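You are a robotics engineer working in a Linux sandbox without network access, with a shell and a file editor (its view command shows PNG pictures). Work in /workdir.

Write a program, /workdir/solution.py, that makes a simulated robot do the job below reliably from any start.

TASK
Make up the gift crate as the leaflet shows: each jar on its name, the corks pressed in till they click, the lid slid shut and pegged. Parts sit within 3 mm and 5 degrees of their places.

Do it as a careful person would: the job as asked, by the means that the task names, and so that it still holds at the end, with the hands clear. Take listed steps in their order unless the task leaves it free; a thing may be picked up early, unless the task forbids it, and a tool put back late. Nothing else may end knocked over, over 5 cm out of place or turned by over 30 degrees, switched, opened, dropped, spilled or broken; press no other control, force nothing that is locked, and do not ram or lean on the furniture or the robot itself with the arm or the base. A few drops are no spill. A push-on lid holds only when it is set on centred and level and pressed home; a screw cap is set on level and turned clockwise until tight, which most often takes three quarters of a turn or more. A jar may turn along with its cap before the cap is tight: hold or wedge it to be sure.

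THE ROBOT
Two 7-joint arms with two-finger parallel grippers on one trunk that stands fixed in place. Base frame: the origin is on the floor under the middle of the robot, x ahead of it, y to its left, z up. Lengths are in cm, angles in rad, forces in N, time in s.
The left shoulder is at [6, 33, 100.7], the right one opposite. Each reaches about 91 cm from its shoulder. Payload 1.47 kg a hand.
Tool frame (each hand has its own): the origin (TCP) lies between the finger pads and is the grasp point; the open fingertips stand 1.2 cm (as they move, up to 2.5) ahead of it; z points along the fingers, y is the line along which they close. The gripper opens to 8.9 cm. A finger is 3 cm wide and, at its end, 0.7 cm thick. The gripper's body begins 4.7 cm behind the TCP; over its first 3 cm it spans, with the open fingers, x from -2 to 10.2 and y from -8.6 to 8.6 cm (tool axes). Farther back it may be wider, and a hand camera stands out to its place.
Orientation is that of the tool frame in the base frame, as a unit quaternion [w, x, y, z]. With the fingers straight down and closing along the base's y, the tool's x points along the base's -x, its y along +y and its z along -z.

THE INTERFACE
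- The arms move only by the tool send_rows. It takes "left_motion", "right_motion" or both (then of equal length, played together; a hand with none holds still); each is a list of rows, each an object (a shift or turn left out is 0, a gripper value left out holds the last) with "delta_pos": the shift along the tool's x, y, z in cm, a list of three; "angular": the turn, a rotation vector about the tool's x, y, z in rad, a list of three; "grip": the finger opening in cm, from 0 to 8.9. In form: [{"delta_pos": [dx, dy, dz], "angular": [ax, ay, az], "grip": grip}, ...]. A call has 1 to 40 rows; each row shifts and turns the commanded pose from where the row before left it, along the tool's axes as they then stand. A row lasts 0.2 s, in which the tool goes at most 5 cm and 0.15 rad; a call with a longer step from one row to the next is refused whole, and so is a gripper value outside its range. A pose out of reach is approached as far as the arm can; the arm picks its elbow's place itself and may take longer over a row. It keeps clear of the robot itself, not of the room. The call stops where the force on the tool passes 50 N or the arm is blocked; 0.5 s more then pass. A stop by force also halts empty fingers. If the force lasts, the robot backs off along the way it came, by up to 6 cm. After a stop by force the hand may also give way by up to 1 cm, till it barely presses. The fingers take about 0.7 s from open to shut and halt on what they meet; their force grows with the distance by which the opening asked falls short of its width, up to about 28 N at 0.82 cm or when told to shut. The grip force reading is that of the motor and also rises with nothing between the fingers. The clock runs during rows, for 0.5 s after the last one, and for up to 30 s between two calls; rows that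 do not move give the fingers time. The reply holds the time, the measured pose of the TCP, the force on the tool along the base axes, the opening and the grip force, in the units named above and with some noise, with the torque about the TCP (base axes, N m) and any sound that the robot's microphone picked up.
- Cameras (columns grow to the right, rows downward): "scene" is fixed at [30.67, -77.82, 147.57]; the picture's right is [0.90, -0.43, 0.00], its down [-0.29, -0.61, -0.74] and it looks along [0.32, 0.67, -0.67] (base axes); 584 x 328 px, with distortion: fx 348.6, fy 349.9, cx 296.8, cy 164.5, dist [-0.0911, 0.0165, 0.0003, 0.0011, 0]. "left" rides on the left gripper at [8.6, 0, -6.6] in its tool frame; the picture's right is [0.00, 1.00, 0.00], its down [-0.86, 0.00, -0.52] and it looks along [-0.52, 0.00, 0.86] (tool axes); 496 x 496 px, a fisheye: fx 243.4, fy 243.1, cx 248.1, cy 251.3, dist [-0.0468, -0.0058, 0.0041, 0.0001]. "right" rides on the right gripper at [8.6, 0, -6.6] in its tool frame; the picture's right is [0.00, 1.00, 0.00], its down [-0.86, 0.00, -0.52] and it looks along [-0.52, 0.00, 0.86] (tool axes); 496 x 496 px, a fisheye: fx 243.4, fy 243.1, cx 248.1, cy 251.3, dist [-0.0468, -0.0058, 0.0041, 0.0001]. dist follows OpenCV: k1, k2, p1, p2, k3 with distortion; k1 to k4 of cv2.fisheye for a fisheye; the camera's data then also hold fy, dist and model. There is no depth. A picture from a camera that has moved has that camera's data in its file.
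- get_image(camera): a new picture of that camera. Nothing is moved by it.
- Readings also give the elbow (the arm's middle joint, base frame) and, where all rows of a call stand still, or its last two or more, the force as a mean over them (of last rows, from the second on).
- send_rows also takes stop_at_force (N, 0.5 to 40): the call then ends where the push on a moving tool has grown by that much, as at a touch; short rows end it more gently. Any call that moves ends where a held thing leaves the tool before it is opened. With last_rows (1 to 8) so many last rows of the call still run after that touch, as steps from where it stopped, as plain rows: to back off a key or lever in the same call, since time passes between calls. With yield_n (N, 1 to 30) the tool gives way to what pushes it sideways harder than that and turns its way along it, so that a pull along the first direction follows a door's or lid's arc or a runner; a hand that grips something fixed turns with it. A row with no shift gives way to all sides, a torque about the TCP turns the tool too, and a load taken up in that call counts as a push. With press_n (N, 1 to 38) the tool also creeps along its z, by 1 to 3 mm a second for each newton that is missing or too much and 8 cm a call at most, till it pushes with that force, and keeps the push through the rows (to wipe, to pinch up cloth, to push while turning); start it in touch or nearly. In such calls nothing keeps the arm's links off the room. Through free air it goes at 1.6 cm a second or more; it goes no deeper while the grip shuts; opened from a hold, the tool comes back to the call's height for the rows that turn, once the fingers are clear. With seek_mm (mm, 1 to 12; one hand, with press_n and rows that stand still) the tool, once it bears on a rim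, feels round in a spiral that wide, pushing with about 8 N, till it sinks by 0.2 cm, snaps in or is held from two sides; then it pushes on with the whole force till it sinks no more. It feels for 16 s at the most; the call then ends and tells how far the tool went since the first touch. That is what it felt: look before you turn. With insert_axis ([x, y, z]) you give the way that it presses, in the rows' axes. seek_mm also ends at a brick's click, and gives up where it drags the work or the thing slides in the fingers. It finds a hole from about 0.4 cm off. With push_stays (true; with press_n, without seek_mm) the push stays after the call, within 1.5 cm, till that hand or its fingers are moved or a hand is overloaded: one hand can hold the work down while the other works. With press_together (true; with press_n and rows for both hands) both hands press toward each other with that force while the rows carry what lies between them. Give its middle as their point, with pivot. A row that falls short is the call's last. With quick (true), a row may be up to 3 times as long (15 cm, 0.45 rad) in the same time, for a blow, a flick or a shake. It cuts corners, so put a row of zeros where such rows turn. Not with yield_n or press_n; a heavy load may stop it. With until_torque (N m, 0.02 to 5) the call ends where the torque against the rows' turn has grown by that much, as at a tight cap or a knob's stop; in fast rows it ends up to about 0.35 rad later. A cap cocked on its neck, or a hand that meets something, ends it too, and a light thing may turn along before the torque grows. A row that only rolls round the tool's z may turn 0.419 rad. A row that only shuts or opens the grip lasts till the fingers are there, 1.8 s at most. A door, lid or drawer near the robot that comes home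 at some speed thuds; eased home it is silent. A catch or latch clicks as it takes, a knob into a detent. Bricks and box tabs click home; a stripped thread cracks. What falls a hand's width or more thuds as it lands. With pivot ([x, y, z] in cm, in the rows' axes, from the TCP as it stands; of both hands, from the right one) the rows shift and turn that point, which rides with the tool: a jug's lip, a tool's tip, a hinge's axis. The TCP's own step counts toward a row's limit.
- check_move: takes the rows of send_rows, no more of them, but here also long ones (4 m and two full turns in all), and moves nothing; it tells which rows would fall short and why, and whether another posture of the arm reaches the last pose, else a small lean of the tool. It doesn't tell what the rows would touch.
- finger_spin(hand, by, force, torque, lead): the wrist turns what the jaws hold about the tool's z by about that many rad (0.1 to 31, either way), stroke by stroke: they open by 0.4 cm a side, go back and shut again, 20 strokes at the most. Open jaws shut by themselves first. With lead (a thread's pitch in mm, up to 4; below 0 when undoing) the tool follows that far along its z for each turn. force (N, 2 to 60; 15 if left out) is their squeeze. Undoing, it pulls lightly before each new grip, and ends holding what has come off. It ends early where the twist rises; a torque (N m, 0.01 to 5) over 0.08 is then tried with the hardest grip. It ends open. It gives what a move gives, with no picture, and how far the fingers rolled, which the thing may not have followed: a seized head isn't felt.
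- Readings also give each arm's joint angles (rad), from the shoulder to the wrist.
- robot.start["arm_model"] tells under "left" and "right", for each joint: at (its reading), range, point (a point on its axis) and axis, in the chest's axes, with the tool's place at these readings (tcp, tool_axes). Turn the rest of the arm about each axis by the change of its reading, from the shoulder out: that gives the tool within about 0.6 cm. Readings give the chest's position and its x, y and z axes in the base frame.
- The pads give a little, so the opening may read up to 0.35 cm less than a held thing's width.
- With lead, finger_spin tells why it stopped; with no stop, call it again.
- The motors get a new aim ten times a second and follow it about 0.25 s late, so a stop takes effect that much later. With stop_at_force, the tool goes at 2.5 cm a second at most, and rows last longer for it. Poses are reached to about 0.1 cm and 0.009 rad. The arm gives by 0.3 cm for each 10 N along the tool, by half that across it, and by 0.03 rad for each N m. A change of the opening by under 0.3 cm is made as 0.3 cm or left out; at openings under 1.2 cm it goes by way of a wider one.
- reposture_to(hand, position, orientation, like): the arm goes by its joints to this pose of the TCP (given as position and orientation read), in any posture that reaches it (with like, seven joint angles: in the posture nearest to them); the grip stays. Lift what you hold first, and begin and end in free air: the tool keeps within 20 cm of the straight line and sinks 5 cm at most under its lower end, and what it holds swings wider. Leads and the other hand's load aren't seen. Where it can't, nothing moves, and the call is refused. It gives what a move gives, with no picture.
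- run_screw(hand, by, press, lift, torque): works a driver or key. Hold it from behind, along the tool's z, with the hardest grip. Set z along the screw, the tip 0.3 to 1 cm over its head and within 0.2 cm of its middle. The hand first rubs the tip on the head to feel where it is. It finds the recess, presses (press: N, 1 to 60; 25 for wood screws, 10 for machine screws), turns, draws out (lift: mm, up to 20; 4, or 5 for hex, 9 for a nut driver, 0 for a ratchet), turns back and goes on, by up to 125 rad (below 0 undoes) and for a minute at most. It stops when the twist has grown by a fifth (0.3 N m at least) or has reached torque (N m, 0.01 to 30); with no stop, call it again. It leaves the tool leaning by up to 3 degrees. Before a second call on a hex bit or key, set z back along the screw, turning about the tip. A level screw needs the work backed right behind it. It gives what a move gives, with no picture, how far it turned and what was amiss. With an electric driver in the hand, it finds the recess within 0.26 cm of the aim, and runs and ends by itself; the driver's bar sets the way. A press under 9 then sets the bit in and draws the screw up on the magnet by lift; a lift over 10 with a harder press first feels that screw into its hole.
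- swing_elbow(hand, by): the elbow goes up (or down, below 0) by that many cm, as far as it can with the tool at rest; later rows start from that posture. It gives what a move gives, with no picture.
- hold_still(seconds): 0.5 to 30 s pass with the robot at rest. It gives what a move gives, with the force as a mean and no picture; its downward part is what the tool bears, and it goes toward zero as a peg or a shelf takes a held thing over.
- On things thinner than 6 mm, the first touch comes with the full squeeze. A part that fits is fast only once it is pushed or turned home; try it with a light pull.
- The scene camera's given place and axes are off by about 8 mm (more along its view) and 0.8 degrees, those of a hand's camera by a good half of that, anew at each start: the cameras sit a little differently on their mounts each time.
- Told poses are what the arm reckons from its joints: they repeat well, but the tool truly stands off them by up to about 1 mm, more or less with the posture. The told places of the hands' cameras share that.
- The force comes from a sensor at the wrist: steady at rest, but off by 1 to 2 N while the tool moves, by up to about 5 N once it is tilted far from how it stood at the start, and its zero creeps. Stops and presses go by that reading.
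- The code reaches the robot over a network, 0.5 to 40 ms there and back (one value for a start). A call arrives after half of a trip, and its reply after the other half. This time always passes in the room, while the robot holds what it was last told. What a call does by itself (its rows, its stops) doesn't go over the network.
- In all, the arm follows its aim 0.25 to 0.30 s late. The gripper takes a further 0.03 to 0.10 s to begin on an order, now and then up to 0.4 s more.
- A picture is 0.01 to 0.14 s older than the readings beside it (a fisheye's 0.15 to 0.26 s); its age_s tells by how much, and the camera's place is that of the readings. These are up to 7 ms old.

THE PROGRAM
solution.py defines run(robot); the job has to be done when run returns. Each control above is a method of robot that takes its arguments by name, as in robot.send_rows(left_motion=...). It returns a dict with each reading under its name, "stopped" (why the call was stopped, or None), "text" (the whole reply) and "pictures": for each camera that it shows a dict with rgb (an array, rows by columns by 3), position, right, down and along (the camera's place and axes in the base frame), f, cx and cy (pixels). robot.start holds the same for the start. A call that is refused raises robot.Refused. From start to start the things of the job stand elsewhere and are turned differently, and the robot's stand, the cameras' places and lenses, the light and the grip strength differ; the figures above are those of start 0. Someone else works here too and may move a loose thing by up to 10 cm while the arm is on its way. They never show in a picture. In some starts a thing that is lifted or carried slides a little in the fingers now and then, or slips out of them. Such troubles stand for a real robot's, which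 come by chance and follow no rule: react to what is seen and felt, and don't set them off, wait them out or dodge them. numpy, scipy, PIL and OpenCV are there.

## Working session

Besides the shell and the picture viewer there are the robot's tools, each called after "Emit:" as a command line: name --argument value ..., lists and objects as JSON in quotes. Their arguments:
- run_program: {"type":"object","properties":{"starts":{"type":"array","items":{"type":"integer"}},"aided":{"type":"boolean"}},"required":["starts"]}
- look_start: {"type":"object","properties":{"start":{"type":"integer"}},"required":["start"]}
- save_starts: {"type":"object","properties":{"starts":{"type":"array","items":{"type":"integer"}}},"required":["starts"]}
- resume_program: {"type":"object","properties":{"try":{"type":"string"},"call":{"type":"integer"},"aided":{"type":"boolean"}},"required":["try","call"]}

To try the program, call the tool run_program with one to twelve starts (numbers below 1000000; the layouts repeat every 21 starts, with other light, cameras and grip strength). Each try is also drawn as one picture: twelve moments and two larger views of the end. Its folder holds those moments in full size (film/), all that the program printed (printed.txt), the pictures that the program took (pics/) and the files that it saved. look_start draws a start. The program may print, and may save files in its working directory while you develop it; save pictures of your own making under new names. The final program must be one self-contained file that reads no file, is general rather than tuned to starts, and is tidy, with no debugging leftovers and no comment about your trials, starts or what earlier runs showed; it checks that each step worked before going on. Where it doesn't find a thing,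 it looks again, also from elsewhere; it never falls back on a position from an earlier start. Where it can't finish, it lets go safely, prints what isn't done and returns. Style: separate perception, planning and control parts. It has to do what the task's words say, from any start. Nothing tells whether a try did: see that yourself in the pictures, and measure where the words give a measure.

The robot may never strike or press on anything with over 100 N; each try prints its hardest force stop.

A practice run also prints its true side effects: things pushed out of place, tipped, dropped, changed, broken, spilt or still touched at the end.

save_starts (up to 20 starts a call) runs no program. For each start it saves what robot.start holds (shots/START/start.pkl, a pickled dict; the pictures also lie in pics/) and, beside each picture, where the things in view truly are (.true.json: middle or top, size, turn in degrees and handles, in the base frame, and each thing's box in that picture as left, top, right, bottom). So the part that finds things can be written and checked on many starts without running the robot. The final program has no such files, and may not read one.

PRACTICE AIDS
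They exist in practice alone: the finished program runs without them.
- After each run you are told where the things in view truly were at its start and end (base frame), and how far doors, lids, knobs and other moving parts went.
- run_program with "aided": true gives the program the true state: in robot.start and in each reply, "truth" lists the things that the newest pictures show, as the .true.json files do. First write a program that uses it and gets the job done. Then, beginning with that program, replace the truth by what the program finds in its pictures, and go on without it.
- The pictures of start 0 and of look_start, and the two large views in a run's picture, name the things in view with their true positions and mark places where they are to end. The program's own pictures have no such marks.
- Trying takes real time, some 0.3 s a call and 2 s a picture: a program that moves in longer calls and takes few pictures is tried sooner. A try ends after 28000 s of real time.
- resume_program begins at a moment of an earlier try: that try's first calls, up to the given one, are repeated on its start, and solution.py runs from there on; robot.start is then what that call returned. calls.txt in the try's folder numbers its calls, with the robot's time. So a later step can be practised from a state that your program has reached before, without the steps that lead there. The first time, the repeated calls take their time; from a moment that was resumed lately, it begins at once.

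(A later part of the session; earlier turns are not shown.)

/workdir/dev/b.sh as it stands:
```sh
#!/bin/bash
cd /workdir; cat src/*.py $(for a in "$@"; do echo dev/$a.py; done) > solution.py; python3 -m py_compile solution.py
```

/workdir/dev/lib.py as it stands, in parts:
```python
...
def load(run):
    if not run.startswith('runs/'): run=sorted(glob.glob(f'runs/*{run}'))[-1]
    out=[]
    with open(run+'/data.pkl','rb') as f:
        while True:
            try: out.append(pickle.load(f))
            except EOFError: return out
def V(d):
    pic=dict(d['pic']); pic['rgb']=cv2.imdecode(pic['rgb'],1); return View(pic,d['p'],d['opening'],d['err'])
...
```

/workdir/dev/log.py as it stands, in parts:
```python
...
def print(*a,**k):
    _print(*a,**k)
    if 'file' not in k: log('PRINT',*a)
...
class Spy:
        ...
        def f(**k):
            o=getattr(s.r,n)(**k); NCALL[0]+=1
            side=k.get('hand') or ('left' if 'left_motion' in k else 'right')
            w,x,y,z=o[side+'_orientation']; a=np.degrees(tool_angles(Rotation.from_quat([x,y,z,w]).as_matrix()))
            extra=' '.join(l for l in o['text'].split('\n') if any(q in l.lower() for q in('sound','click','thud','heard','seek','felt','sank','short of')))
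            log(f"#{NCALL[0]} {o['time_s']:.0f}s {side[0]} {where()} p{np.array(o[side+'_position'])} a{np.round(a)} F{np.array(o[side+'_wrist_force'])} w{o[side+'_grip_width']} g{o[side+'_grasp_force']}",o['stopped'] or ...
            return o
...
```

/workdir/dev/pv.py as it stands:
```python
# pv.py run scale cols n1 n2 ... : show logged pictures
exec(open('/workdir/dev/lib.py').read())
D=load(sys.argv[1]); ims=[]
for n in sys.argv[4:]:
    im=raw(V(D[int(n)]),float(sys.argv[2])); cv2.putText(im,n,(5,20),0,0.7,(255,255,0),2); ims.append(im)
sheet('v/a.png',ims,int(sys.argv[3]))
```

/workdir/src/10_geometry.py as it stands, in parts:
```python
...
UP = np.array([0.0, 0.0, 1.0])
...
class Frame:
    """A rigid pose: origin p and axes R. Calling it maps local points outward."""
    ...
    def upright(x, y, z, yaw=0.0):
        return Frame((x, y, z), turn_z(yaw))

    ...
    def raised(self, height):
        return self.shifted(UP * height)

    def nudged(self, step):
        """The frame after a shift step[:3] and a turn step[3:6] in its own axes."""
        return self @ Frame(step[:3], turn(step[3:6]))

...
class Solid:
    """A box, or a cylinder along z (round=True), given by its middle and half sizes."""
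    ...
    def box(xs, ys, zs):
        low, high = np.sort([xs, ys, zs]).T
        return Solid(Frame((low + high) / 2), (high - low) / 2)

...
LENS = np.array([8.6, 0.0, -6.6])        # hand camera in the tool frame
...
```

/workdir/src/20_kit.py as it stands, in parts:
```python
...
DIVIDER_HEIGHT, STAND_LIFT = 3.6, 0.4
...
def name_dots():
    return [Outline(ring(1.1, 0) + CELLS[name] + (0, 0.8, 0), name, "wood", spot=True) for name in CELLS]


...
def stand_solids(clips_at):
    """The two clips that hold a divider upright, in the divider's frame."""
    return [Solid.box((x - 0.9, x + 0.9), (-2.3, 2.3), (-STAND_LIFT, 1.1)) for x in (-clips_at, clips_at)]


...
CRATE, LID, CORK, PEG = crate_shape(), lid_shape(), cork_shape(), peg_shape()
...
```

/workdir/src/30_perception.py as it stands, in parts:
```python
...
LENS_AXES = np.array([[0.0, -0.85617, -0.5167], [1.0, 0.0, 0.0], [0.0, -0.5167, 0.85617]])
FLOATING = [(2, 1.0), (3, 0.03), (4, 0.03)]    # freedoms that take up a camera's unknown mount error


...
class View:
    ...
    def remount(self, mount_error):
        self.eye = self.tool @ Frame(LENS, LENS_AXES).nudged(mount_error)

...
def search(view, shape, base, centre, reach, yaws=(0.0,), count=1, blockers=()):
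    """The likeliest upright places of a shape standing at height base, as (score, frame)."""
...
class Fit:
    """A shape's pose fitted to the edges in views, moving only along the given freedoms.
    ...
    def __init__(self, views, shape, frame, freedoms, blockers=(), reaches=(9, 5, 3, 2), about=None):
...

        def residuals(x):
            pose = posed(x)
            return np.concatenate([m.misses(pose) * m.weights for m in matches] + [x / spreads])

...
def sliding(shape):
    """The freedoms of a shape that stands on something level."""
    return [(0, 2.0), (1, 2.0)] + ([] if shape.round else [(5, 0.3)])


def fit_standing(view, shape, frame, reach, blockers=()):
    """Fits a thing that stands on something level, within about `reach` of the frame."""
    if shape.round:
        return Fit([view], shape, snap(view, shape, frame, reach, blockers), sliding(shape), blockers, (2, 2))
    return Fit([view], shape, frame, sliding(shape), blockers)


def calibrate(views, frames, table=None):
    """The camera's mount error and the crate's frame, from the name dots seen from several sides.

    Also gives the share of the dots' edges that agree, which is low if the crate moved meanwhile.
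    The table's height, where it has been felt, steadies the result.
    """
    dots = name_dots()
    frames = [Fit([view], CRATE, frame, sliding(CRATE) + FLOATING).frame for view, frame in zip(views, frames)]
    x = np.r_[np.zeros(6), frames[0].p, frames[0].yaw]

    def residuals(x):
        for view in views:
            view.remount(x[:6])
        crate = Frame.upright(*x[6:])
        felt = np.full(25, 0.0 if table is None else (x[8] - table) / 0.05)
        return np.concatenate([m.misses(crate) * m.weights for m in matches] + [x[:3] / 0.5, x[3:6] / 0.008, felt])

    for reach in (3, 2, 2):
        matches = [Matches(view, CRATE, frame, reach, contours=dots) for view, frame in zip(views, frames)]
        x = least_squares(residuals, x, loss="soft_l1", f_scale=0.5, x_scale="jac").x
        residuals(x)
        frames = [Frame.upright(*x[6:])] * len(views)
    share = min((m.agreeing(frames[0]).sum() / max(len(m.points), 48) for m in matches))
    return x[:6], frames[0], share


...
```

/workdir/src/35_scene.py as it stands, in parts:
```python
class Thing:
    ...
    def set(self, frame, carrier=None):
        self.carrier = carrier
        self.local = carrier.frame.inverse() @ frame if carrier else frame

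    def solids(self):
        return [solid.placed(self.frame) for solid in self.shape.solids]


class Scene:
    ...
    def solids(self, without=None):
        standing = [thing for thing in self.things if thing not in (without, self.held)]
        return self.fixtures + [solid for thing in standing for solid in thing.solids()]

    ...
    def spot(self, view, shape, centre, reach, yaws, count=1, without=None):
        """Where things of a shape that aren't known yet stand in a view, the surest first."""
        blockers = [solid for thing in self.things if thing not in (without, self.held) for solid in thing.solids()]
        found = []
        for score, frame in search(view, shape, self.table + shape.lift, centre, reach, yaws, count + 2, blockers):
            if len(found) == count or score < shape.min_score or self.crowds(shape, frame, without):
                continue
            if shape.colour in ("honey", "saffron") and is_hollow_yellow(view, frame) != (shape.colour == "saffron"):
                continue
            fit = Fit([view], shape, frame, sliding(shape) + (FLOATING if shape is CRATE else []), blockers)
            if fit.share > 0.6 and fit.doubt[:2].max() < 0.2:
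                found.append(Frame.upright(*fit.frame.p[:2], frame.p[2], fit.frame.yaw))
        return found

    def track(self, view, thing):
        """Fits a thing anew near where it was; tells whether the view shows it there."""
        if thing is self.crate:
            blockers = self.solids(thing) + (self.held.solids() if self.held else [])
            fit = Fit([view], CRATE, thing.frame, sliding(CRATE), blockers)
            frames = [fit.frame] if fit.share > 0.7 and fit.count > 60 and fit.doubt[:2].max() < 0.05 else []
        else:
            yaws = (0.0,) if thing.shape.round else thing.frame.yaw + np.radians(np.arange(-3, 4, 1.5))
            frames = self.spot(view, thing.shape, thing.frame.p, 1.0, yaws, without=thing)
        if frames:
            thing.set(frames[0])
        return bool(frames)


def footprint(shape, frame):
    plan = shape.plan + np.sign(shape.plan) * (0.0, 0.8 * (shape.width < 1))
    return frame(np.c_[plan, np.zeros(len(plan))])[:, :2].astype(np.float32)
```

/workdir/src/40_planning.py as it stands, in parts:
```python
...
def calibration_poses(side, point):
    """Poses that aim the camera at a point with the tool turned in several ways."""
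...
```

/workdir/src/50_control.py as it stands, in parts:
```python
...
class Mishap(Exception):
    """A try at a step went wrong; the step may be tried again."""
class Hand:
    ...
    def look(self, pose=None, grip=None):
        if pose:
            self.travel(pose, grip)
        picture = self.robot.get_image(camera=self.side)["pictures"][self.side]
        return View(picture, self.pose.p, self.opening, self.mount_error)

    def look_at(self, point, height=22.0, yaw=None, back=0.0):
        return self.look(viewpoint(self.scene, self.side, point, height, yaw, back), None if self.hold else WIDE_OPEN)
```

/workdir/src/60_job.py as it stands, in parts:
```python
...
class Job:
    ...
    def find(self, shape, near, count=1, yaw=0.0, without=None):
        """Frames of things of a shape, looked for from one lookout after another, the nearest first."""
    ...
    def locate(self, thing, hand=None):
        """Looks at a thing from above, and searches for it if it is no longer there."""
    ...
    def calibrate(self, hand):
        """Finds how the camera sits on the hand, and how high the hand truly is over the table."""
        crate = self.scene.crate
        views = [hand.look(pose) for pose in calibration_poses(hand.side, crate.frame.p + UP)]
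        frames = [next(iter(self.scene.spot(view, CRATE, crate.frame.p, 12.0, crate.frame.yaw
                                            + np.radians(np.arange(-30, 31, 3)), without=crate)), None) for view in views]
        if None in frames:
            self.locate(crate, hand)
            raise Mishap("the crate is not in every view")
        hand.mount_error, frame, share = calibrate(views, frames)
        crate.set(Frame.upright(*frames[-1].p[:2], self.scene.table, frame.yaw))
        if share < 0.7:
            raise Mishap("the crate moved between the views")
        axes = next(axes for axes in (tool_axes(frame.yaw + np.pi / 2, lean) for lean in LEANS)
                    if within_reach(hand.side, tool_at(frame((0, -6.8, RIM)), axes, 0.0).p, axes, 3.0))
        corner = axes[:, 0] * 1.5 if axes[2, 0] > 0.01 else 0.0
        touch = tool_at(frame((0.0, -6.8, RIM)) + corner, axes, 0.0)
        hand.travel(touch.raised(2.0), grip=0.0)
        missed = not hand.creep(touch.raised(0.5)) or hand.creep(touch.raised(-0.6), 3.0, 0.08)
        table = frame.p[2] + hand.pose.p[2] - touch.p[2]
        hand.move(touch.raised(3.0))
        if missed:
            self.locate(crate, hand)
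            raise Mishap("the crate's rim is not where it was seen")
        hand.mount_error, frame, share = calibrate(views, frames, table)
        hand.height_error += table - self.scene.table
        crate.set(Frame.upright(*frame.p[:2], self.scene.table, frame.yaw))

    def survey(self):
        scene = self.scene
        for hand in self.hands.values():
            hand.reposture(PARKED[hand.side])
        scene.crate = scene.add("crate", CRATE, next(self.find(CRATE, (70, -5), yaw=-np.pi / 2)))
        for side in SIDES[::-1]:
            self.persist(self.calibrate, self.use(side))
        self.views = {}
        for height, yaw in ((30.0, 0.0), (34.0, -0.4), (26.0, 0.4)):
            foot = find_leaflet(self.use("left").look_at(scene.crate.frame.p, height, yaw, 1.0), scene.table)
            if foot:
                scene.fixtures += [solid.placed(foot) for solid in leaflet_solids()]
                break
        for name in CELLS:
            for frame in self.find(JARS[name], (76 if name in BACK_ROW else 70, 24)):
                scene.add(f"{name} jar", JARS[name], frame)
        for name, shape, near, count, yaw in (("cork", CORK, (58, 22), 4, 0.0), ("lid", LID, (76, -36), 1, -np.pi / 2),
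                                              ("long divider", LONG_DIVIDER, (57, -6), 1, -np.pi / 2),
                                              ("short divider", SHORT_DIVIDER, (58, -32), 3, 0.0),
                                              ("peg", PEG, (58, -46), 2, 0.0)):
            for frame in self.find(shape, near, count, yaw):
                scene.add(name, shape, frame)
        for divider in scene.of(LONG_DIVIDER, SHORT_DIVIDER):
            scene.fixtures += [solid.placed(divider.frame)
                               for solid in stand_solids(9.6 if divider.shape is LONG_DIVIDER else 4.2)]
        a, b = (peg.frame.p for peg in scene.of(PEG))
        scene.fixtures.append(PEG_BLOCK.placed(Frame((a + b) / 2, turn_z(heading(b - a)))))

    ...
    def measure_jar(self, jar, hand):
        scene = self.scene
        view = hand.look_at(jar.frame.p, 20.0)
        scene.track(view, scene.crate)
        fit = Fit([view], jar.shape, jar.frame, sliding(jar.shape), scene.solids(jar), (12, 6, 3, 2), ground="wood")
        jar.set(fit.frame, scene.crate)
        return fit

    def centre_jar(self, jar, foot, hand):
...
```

```bash
cd /workdir && grep "fit" runs/012_start9/log.txt | head -7 | cut -c1-150; cat > dev/t.py <<'E'
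exec(open('/workdir/dev/lib.py').read())
D=load('012_start9')
for d in D[:6]:
    v=V(d); print([(round(s,2),f.p,round(np.degrees(f.yaw))) for s,f in search(v,CRATE,74,(72,-4),12,np.radians(np.arange(-121,-60,3)),2)])
E
python3 dev/t.py; rm -f v/a.png; python3 dev/pv.py 012_start9 0.8 3 0 1 2 3 4 5
```

```text
   fit wood16 [70.17 -4.08 72.99] y-87.5 moved [-0.13 -1.18 -1.01] n508 sh1.00 dbt0.01 gift crate err [-0.23  0.3 ]
   fit wood16 [70.52 -3.97 72.9 ] y-87.4 moved [-0.14 -0.99 -1.1 ] n444 sh0.99 dbt0.02 gift crate err [0.14 0.41]
   fit wood16 [70.09 -3.38 73.74] y-88.9 moved [ 0.02 -1.   -0.26] n239 sh0.51 dbt0.04 gift crate err [-0.1   1.15]
   fit wood16 [70.28 -4.49 72.86] y-87.4 moved [ 0.22  0.29 -1.14] n401 sh0.93 dbt0.02 gift crate err [-0.05 -0.13]
   fit wood16 [71.03 -4.09 73.08] y-87.7 moved [ 0.37 -0.51 -0.92] n428 sh0.98 dbt0.02 gift crate err [0.63 0.34]
   fit wood16 [70.19 -4.07 72.9 ] y-87.5 moved [ 0.13  0.71 -1.1 ] n432 sh0.96 dbt0.01 gift crate err [-0.21  0.31]
   fit wood16 [70.54 -3.9  74.  ] y-87.3 moved [0.37 0.18 0.  ] n151 sh0.30 dbt0.04 gift crate err [0.16 0.5 ]
[(0.63, array([70.1, -2.9, 74. ]), -88), (0.1, array([82.1, -2.9, 74. ]), -91)]
[(0.52, array([70.7, -2.9, 74. ]), -88), (0.09, array([83.3, -2.9, 74. ]), -94)]
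[(0.46, array([70.1, -2.3, 74. ]), -88), (0.1, array([82.7, -2.9, 74. ]), -97)]
[(0.42, array([70.1, -4.7, 74. ]), -88), (0.1, array([82.1, -4.1, 74. ]), -88)]
[(0.64, array([70.7, -3.5, 74. ]), -88), (0.09, array([83.3, -3.5, 74. ]), -94)]
[(0.34, array([70.1, -2.3, 74. ]), -88), (0.13, array([82.7,  0.7, 74. ]), -91)]
```

View /workdir/v/a.png

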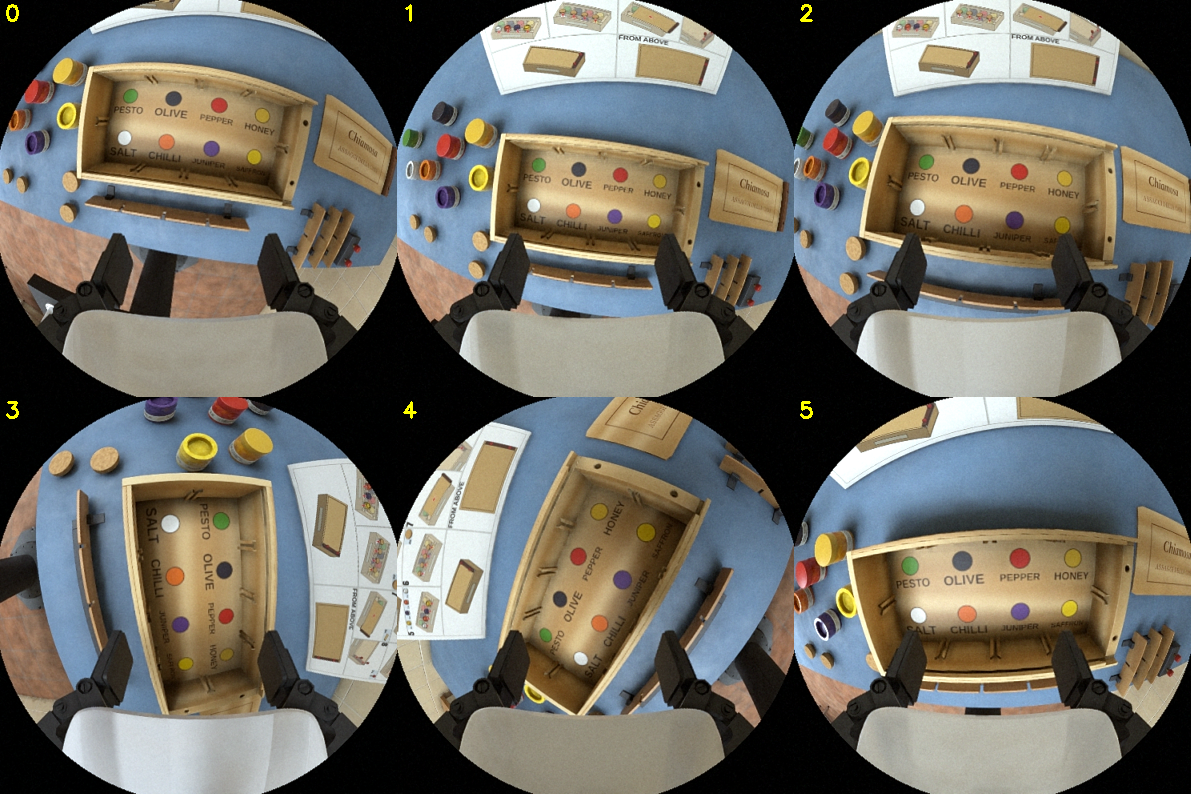

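```bash
cd /workdir && python3 - <<'E'
p='src/30_perception.py'; s=open(p).read()
s=s.replace('''FLOATING = [(2, 1.0), (3, 0.03), (4, 0.03)]    # freedoms that take up a camera's unknown mount error
''','')
a=s.index('def calibrate('); b=s.index('    def residuals(x):',a)
s=s[:a]+'''def fit_floating(view, frame):
    """Fits the crate with the freedoms that take up a camera's unknown mount error."""
    fits = [Fit([view], CRATE, frame.raised(dz), sliding(CRATE) + [(2, 1.5), (3, 0.03), (4, 0.03)], (), (20, 12, 6, 3, 2))
            for dz in (0.0, -0.8, 0.8)]
    return max(fits, key=lambda fit: fit.count)


def calibrate(views, frames, table=None):
    """The camera's mount error and the crate's frame, from the name dots seen from several sides.

    Also gives the share of the dots' edges that agree, which is low if the crate moved meanwhile.
    The table's height, where it has been felt, steadies the result.
    """
    dots = name_dots()
    x = np.r_[views[0].mount_error, frames[0].p, frames[0].yaw]

'''+s[b:]
s=s.replace('''        self.eye = self.tool @ Frame(LENS, LENS_AXES).nudged(mount_error)''','''        self.mount_error = np.array(mount_error)
        self.eye = self.tool @ Frame(LENS, LENS_AXES).nudged(mount_error)''')
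s=s.replace('x[:3] / 0.5, x[3:6] / 0.008','x[:3] / 0.7, x[3:6] / 0.008')
open(p,'w').write(s)
p='src/35_scene.py'; s=open(p).read()
s=s.replace('''            fit = Fit([view], shape, frame, sliding(shape) + (FLOATING if shape is CRATE else []), blockers)
''','''            fit = fit_standing(view, shape, frame, 0.6, blockers)
''').replace('''found.append(Frame.upright(*fit.frame.p[:2], frame.p[2], fit.frame.yaw))''','found.append(fit.frame)')
a=s.index('        if thing is self.crate:'); b=s.index('def footprint')
s=s[:a]+'''        blockers = self.solids(thing) + (self.held.solids() if self.held else [])
        fit = fit_standing(view, thing.shape, thing.frame, reach, blockers)
        if fit.share < 0.62 or fit.count < 15 or fit.doubt[:2].max() > (0.05 if thing is self.crate else 0.2):
            return False
        thing.set(fit.frame, thing.carrier)
        return True


'''+s[b:]
s=s.replace("def track(self, view, thing):","def track(self, view, thing, reach=0.6):")
open(p,'w').write(s)
p='src/60_job.py'; s=open(p).read()
a=s.index('        crate = self.scene.crate\n        views = [hand.look(pose)'); b=s.index('        axes = next(axes')
s=s[:a]+'''        scene, crate = self.scene, self.scene.crate
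        yaws, views, frames = np.radians(np.arange(-140, -39, 3)), [], []
        for k in range(6):
            view = hand.look(calibration_poses(hand.side, crate.frame.p + UP)[k - 1]) if k else hand.look_at(crate.frame.p, 28.0)
            for _, frame in search(view, CRATE, scene.table, crate.frame.p, 12.0 if k else 20.0, yaws):
                fit = fit_floating(view, frame)
                if fit.share > 0.75 and fit.count > 150:
                    views, frames = views + [view], frames + [fit.frame]
                    crate.set(Frame.upright(*fit.frame.p[:2], scene.table, fit.frame.yaw))
        if len(views) < 5:
            raise Mishap("the crate is in too few views")
        hand.mount_error, frame, share = calibrate(views, frames)
        if share < 0.7:
            raise Mishap("the crate moved between the views")
'''+s[b:]
s=s.replace('''            self.locate(crate, hand)
            raise Mishap("the crate's rim''','''            raise Mishap("the crate's rim''')
s=s.replace('calibrate(views, frames, table)','calibrate(views, [frame] * len(views), table)')
s=s.replace('''next(self.find(CRATE, (70, -5), yaw=-np.pi / 2)))''','''Frame.upright(70.0, 0.0, scene.table, -np.pi / 2))''')
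s=s.replace('''        scene.track(view, scene.crate)
        fit = Fit([view], jar.shape, jar.frame, sliding(jar.shape), scene.solids(jar), (12, 6, 3, 2), ground="wood")
        jar.set(fit.frame, scene.crate)
        return fit
''','''        if not (scene.track(view, scene.crate) and scene.track(view, jar, 1.1)):
            raise Mishap(f"the {jar.name} is not seen in its cell")
''')
open(p,'w').write(s)
p='src/20_kit.py'; s=open(p).read()
s=s.replace('''    return [Solid.box((x - 0.9, x + 0.9), (-2.3, 2.3), (-STAND_LIFT, 1.1)) for x in (-clips_at, clips_at)]''','''    clips = [Solid.box((x - 0.9, x + 0.9), (-2.3, 2.3), (-STAND_LIFT, 1.1)) for x in (-clips_at, clips_at)]
    return clips + [Solid.box((-clips_at, clips_at), (-0.5, 0.5), (-STAND_LIFT, 0.0))]''').replace("The two clips that hold a divider upright,","The rail and two clips that hold a divider upright,")
open(p,'w').write(s)
E
dev/b.sh log e2
```

```text
(no output)
```

Emit:
run_program --starts '[9]' --aided true

```text
start 9: the program ran to its end; ended at 255 s after 165 calls; force stops 0; side effects: none; picture: runs/013_start9/film.png
truly, at the start (base frame, cm): gift crate middle [70.4, -4.8, 77.7], turned -87.0 degrees; long divider middle [57.7, -2.9, 76.2], turned -88.0 degrees; short divider middle [57.7, -28.3, 76.2], turned 3.0 degrees; short divider middle [57.9, -32.7, 76.2], turned 3.0 degrees; short divider middle [58.1, -37.1, 76.2], turned 3.0 degrees; pesto jar middle [76.9, 40.9, 76.6], turned -105.0 degrees; olive jar middle [82.0, 28.9, 76.6], turned -123.0 degrees; pepper jar middle [75.1, 23.7, 76.6], turned -99.0 degrees; honey jar middle [77.8, 16.4, 76.6], turned -63.0 degrees; salt jar middle [69.6, 37.1, 76.1], turned -99.0 degrees; chilli jar middle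 [70.2, 30.1, 76.1], turned -88.0 degrees; juniper jar middle [65.9, 22.9, 76.1], turned -74.0 degrees; saffron jar middle [70.5, 14.3, 76.1], turned -97.0 degrees; sliding lid middle [77.0, -38.3, 75.0], turned -90.0 degrees; lid peg middle [53.4, -43.8, 76.6], turned -92.0 degrees; lid peg middle [57.4, -43.9, 76.6], turned -92.0 degrees
truly, at the end (base frame, cm): gift crate middle [70.4, -4.8, 77.7], turned -87.0 degrees; long divider middle [57.7, -2.9, 76.2], turned -88.0 degrees; short divider middle [57.7, -28.3, 76.2], turned 3.0 degrees; short divider middle [57.9, -32.7, 76.2], turned 3.0 degrees; short divider middle [58.1, -37.1, 76.2], turned 3.0 degrees; pesto jar middle [76.9, 40.9, 76.6], turned -105.0 degrees; olive jar middle [82.0, 28.9, 76.6], turned -123.0 degrees; pepper jar middle [75.1, 23.7, 76.6], turned -99.0 degrees; honey jar middle [77.8, 16.4, 76.6], turned -63.0 degrees; salt jar middle [69.6, 37.1, 76.1], turned -99.0 degrees; chilli jar middle [70.2, 30.1, 76.1], turned -88.0 degrees; juniper jar middle [65.9, 22.9, 76.1], turned -74.0 degrees; saffron jar middle [70.5, 14.3, 76.1], turned -97.0 degrees; sliding lid middle [77.0, -38.3, 75.0], turned -90.0 degrees; lid peg middle [53.4, -43.8, 76.6], turned -92.0 degrees; lid peg middle [57.4, -43.9, 76.6], turned -92.0 degrees
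```

```bash
cd /workdir; ls; ls src dev runs; wc -l src/*.py
```

```text
__pycache__
dev
pics
runs
shots
solution.py
src
start0
v
dev:
b.sh
ba.py
base.py
cal0.pkl
cals.pkl
cam.py
collect.py
common.py
e1.py
e2.py
lib.py
log.py
m1.py
m2.py
pv.py
show.py
t.py
t_cal.py
t_det.py
t_ov.py
t_plan.py
topng.py

runs:
002_start1
003_start0
004_start0
005_start0
006_start1
007_start10
007_start12
007_start16
007_start18
007_start3
007_start4
007_start5
007_start6
007_start7
007_start8
008_start1
008_start4
009_start1
009_start7
010_start1
011_start1
012_start9
013_start9

src:
00_head.py
10_geometry.py
20_kit.py
30_perception.py
35_scene.py
40_planning.py
50_control.py
60_job.py
   13 src/00_head.py
  199 src/10_geometry.py
  189 src/20_kit.py
  322 src/30_perception.py
   78 src/35_scene.py
  317 src/40_planning.py
  118 src/50_control.py
  353 src/60_job.py
 1589 total
```

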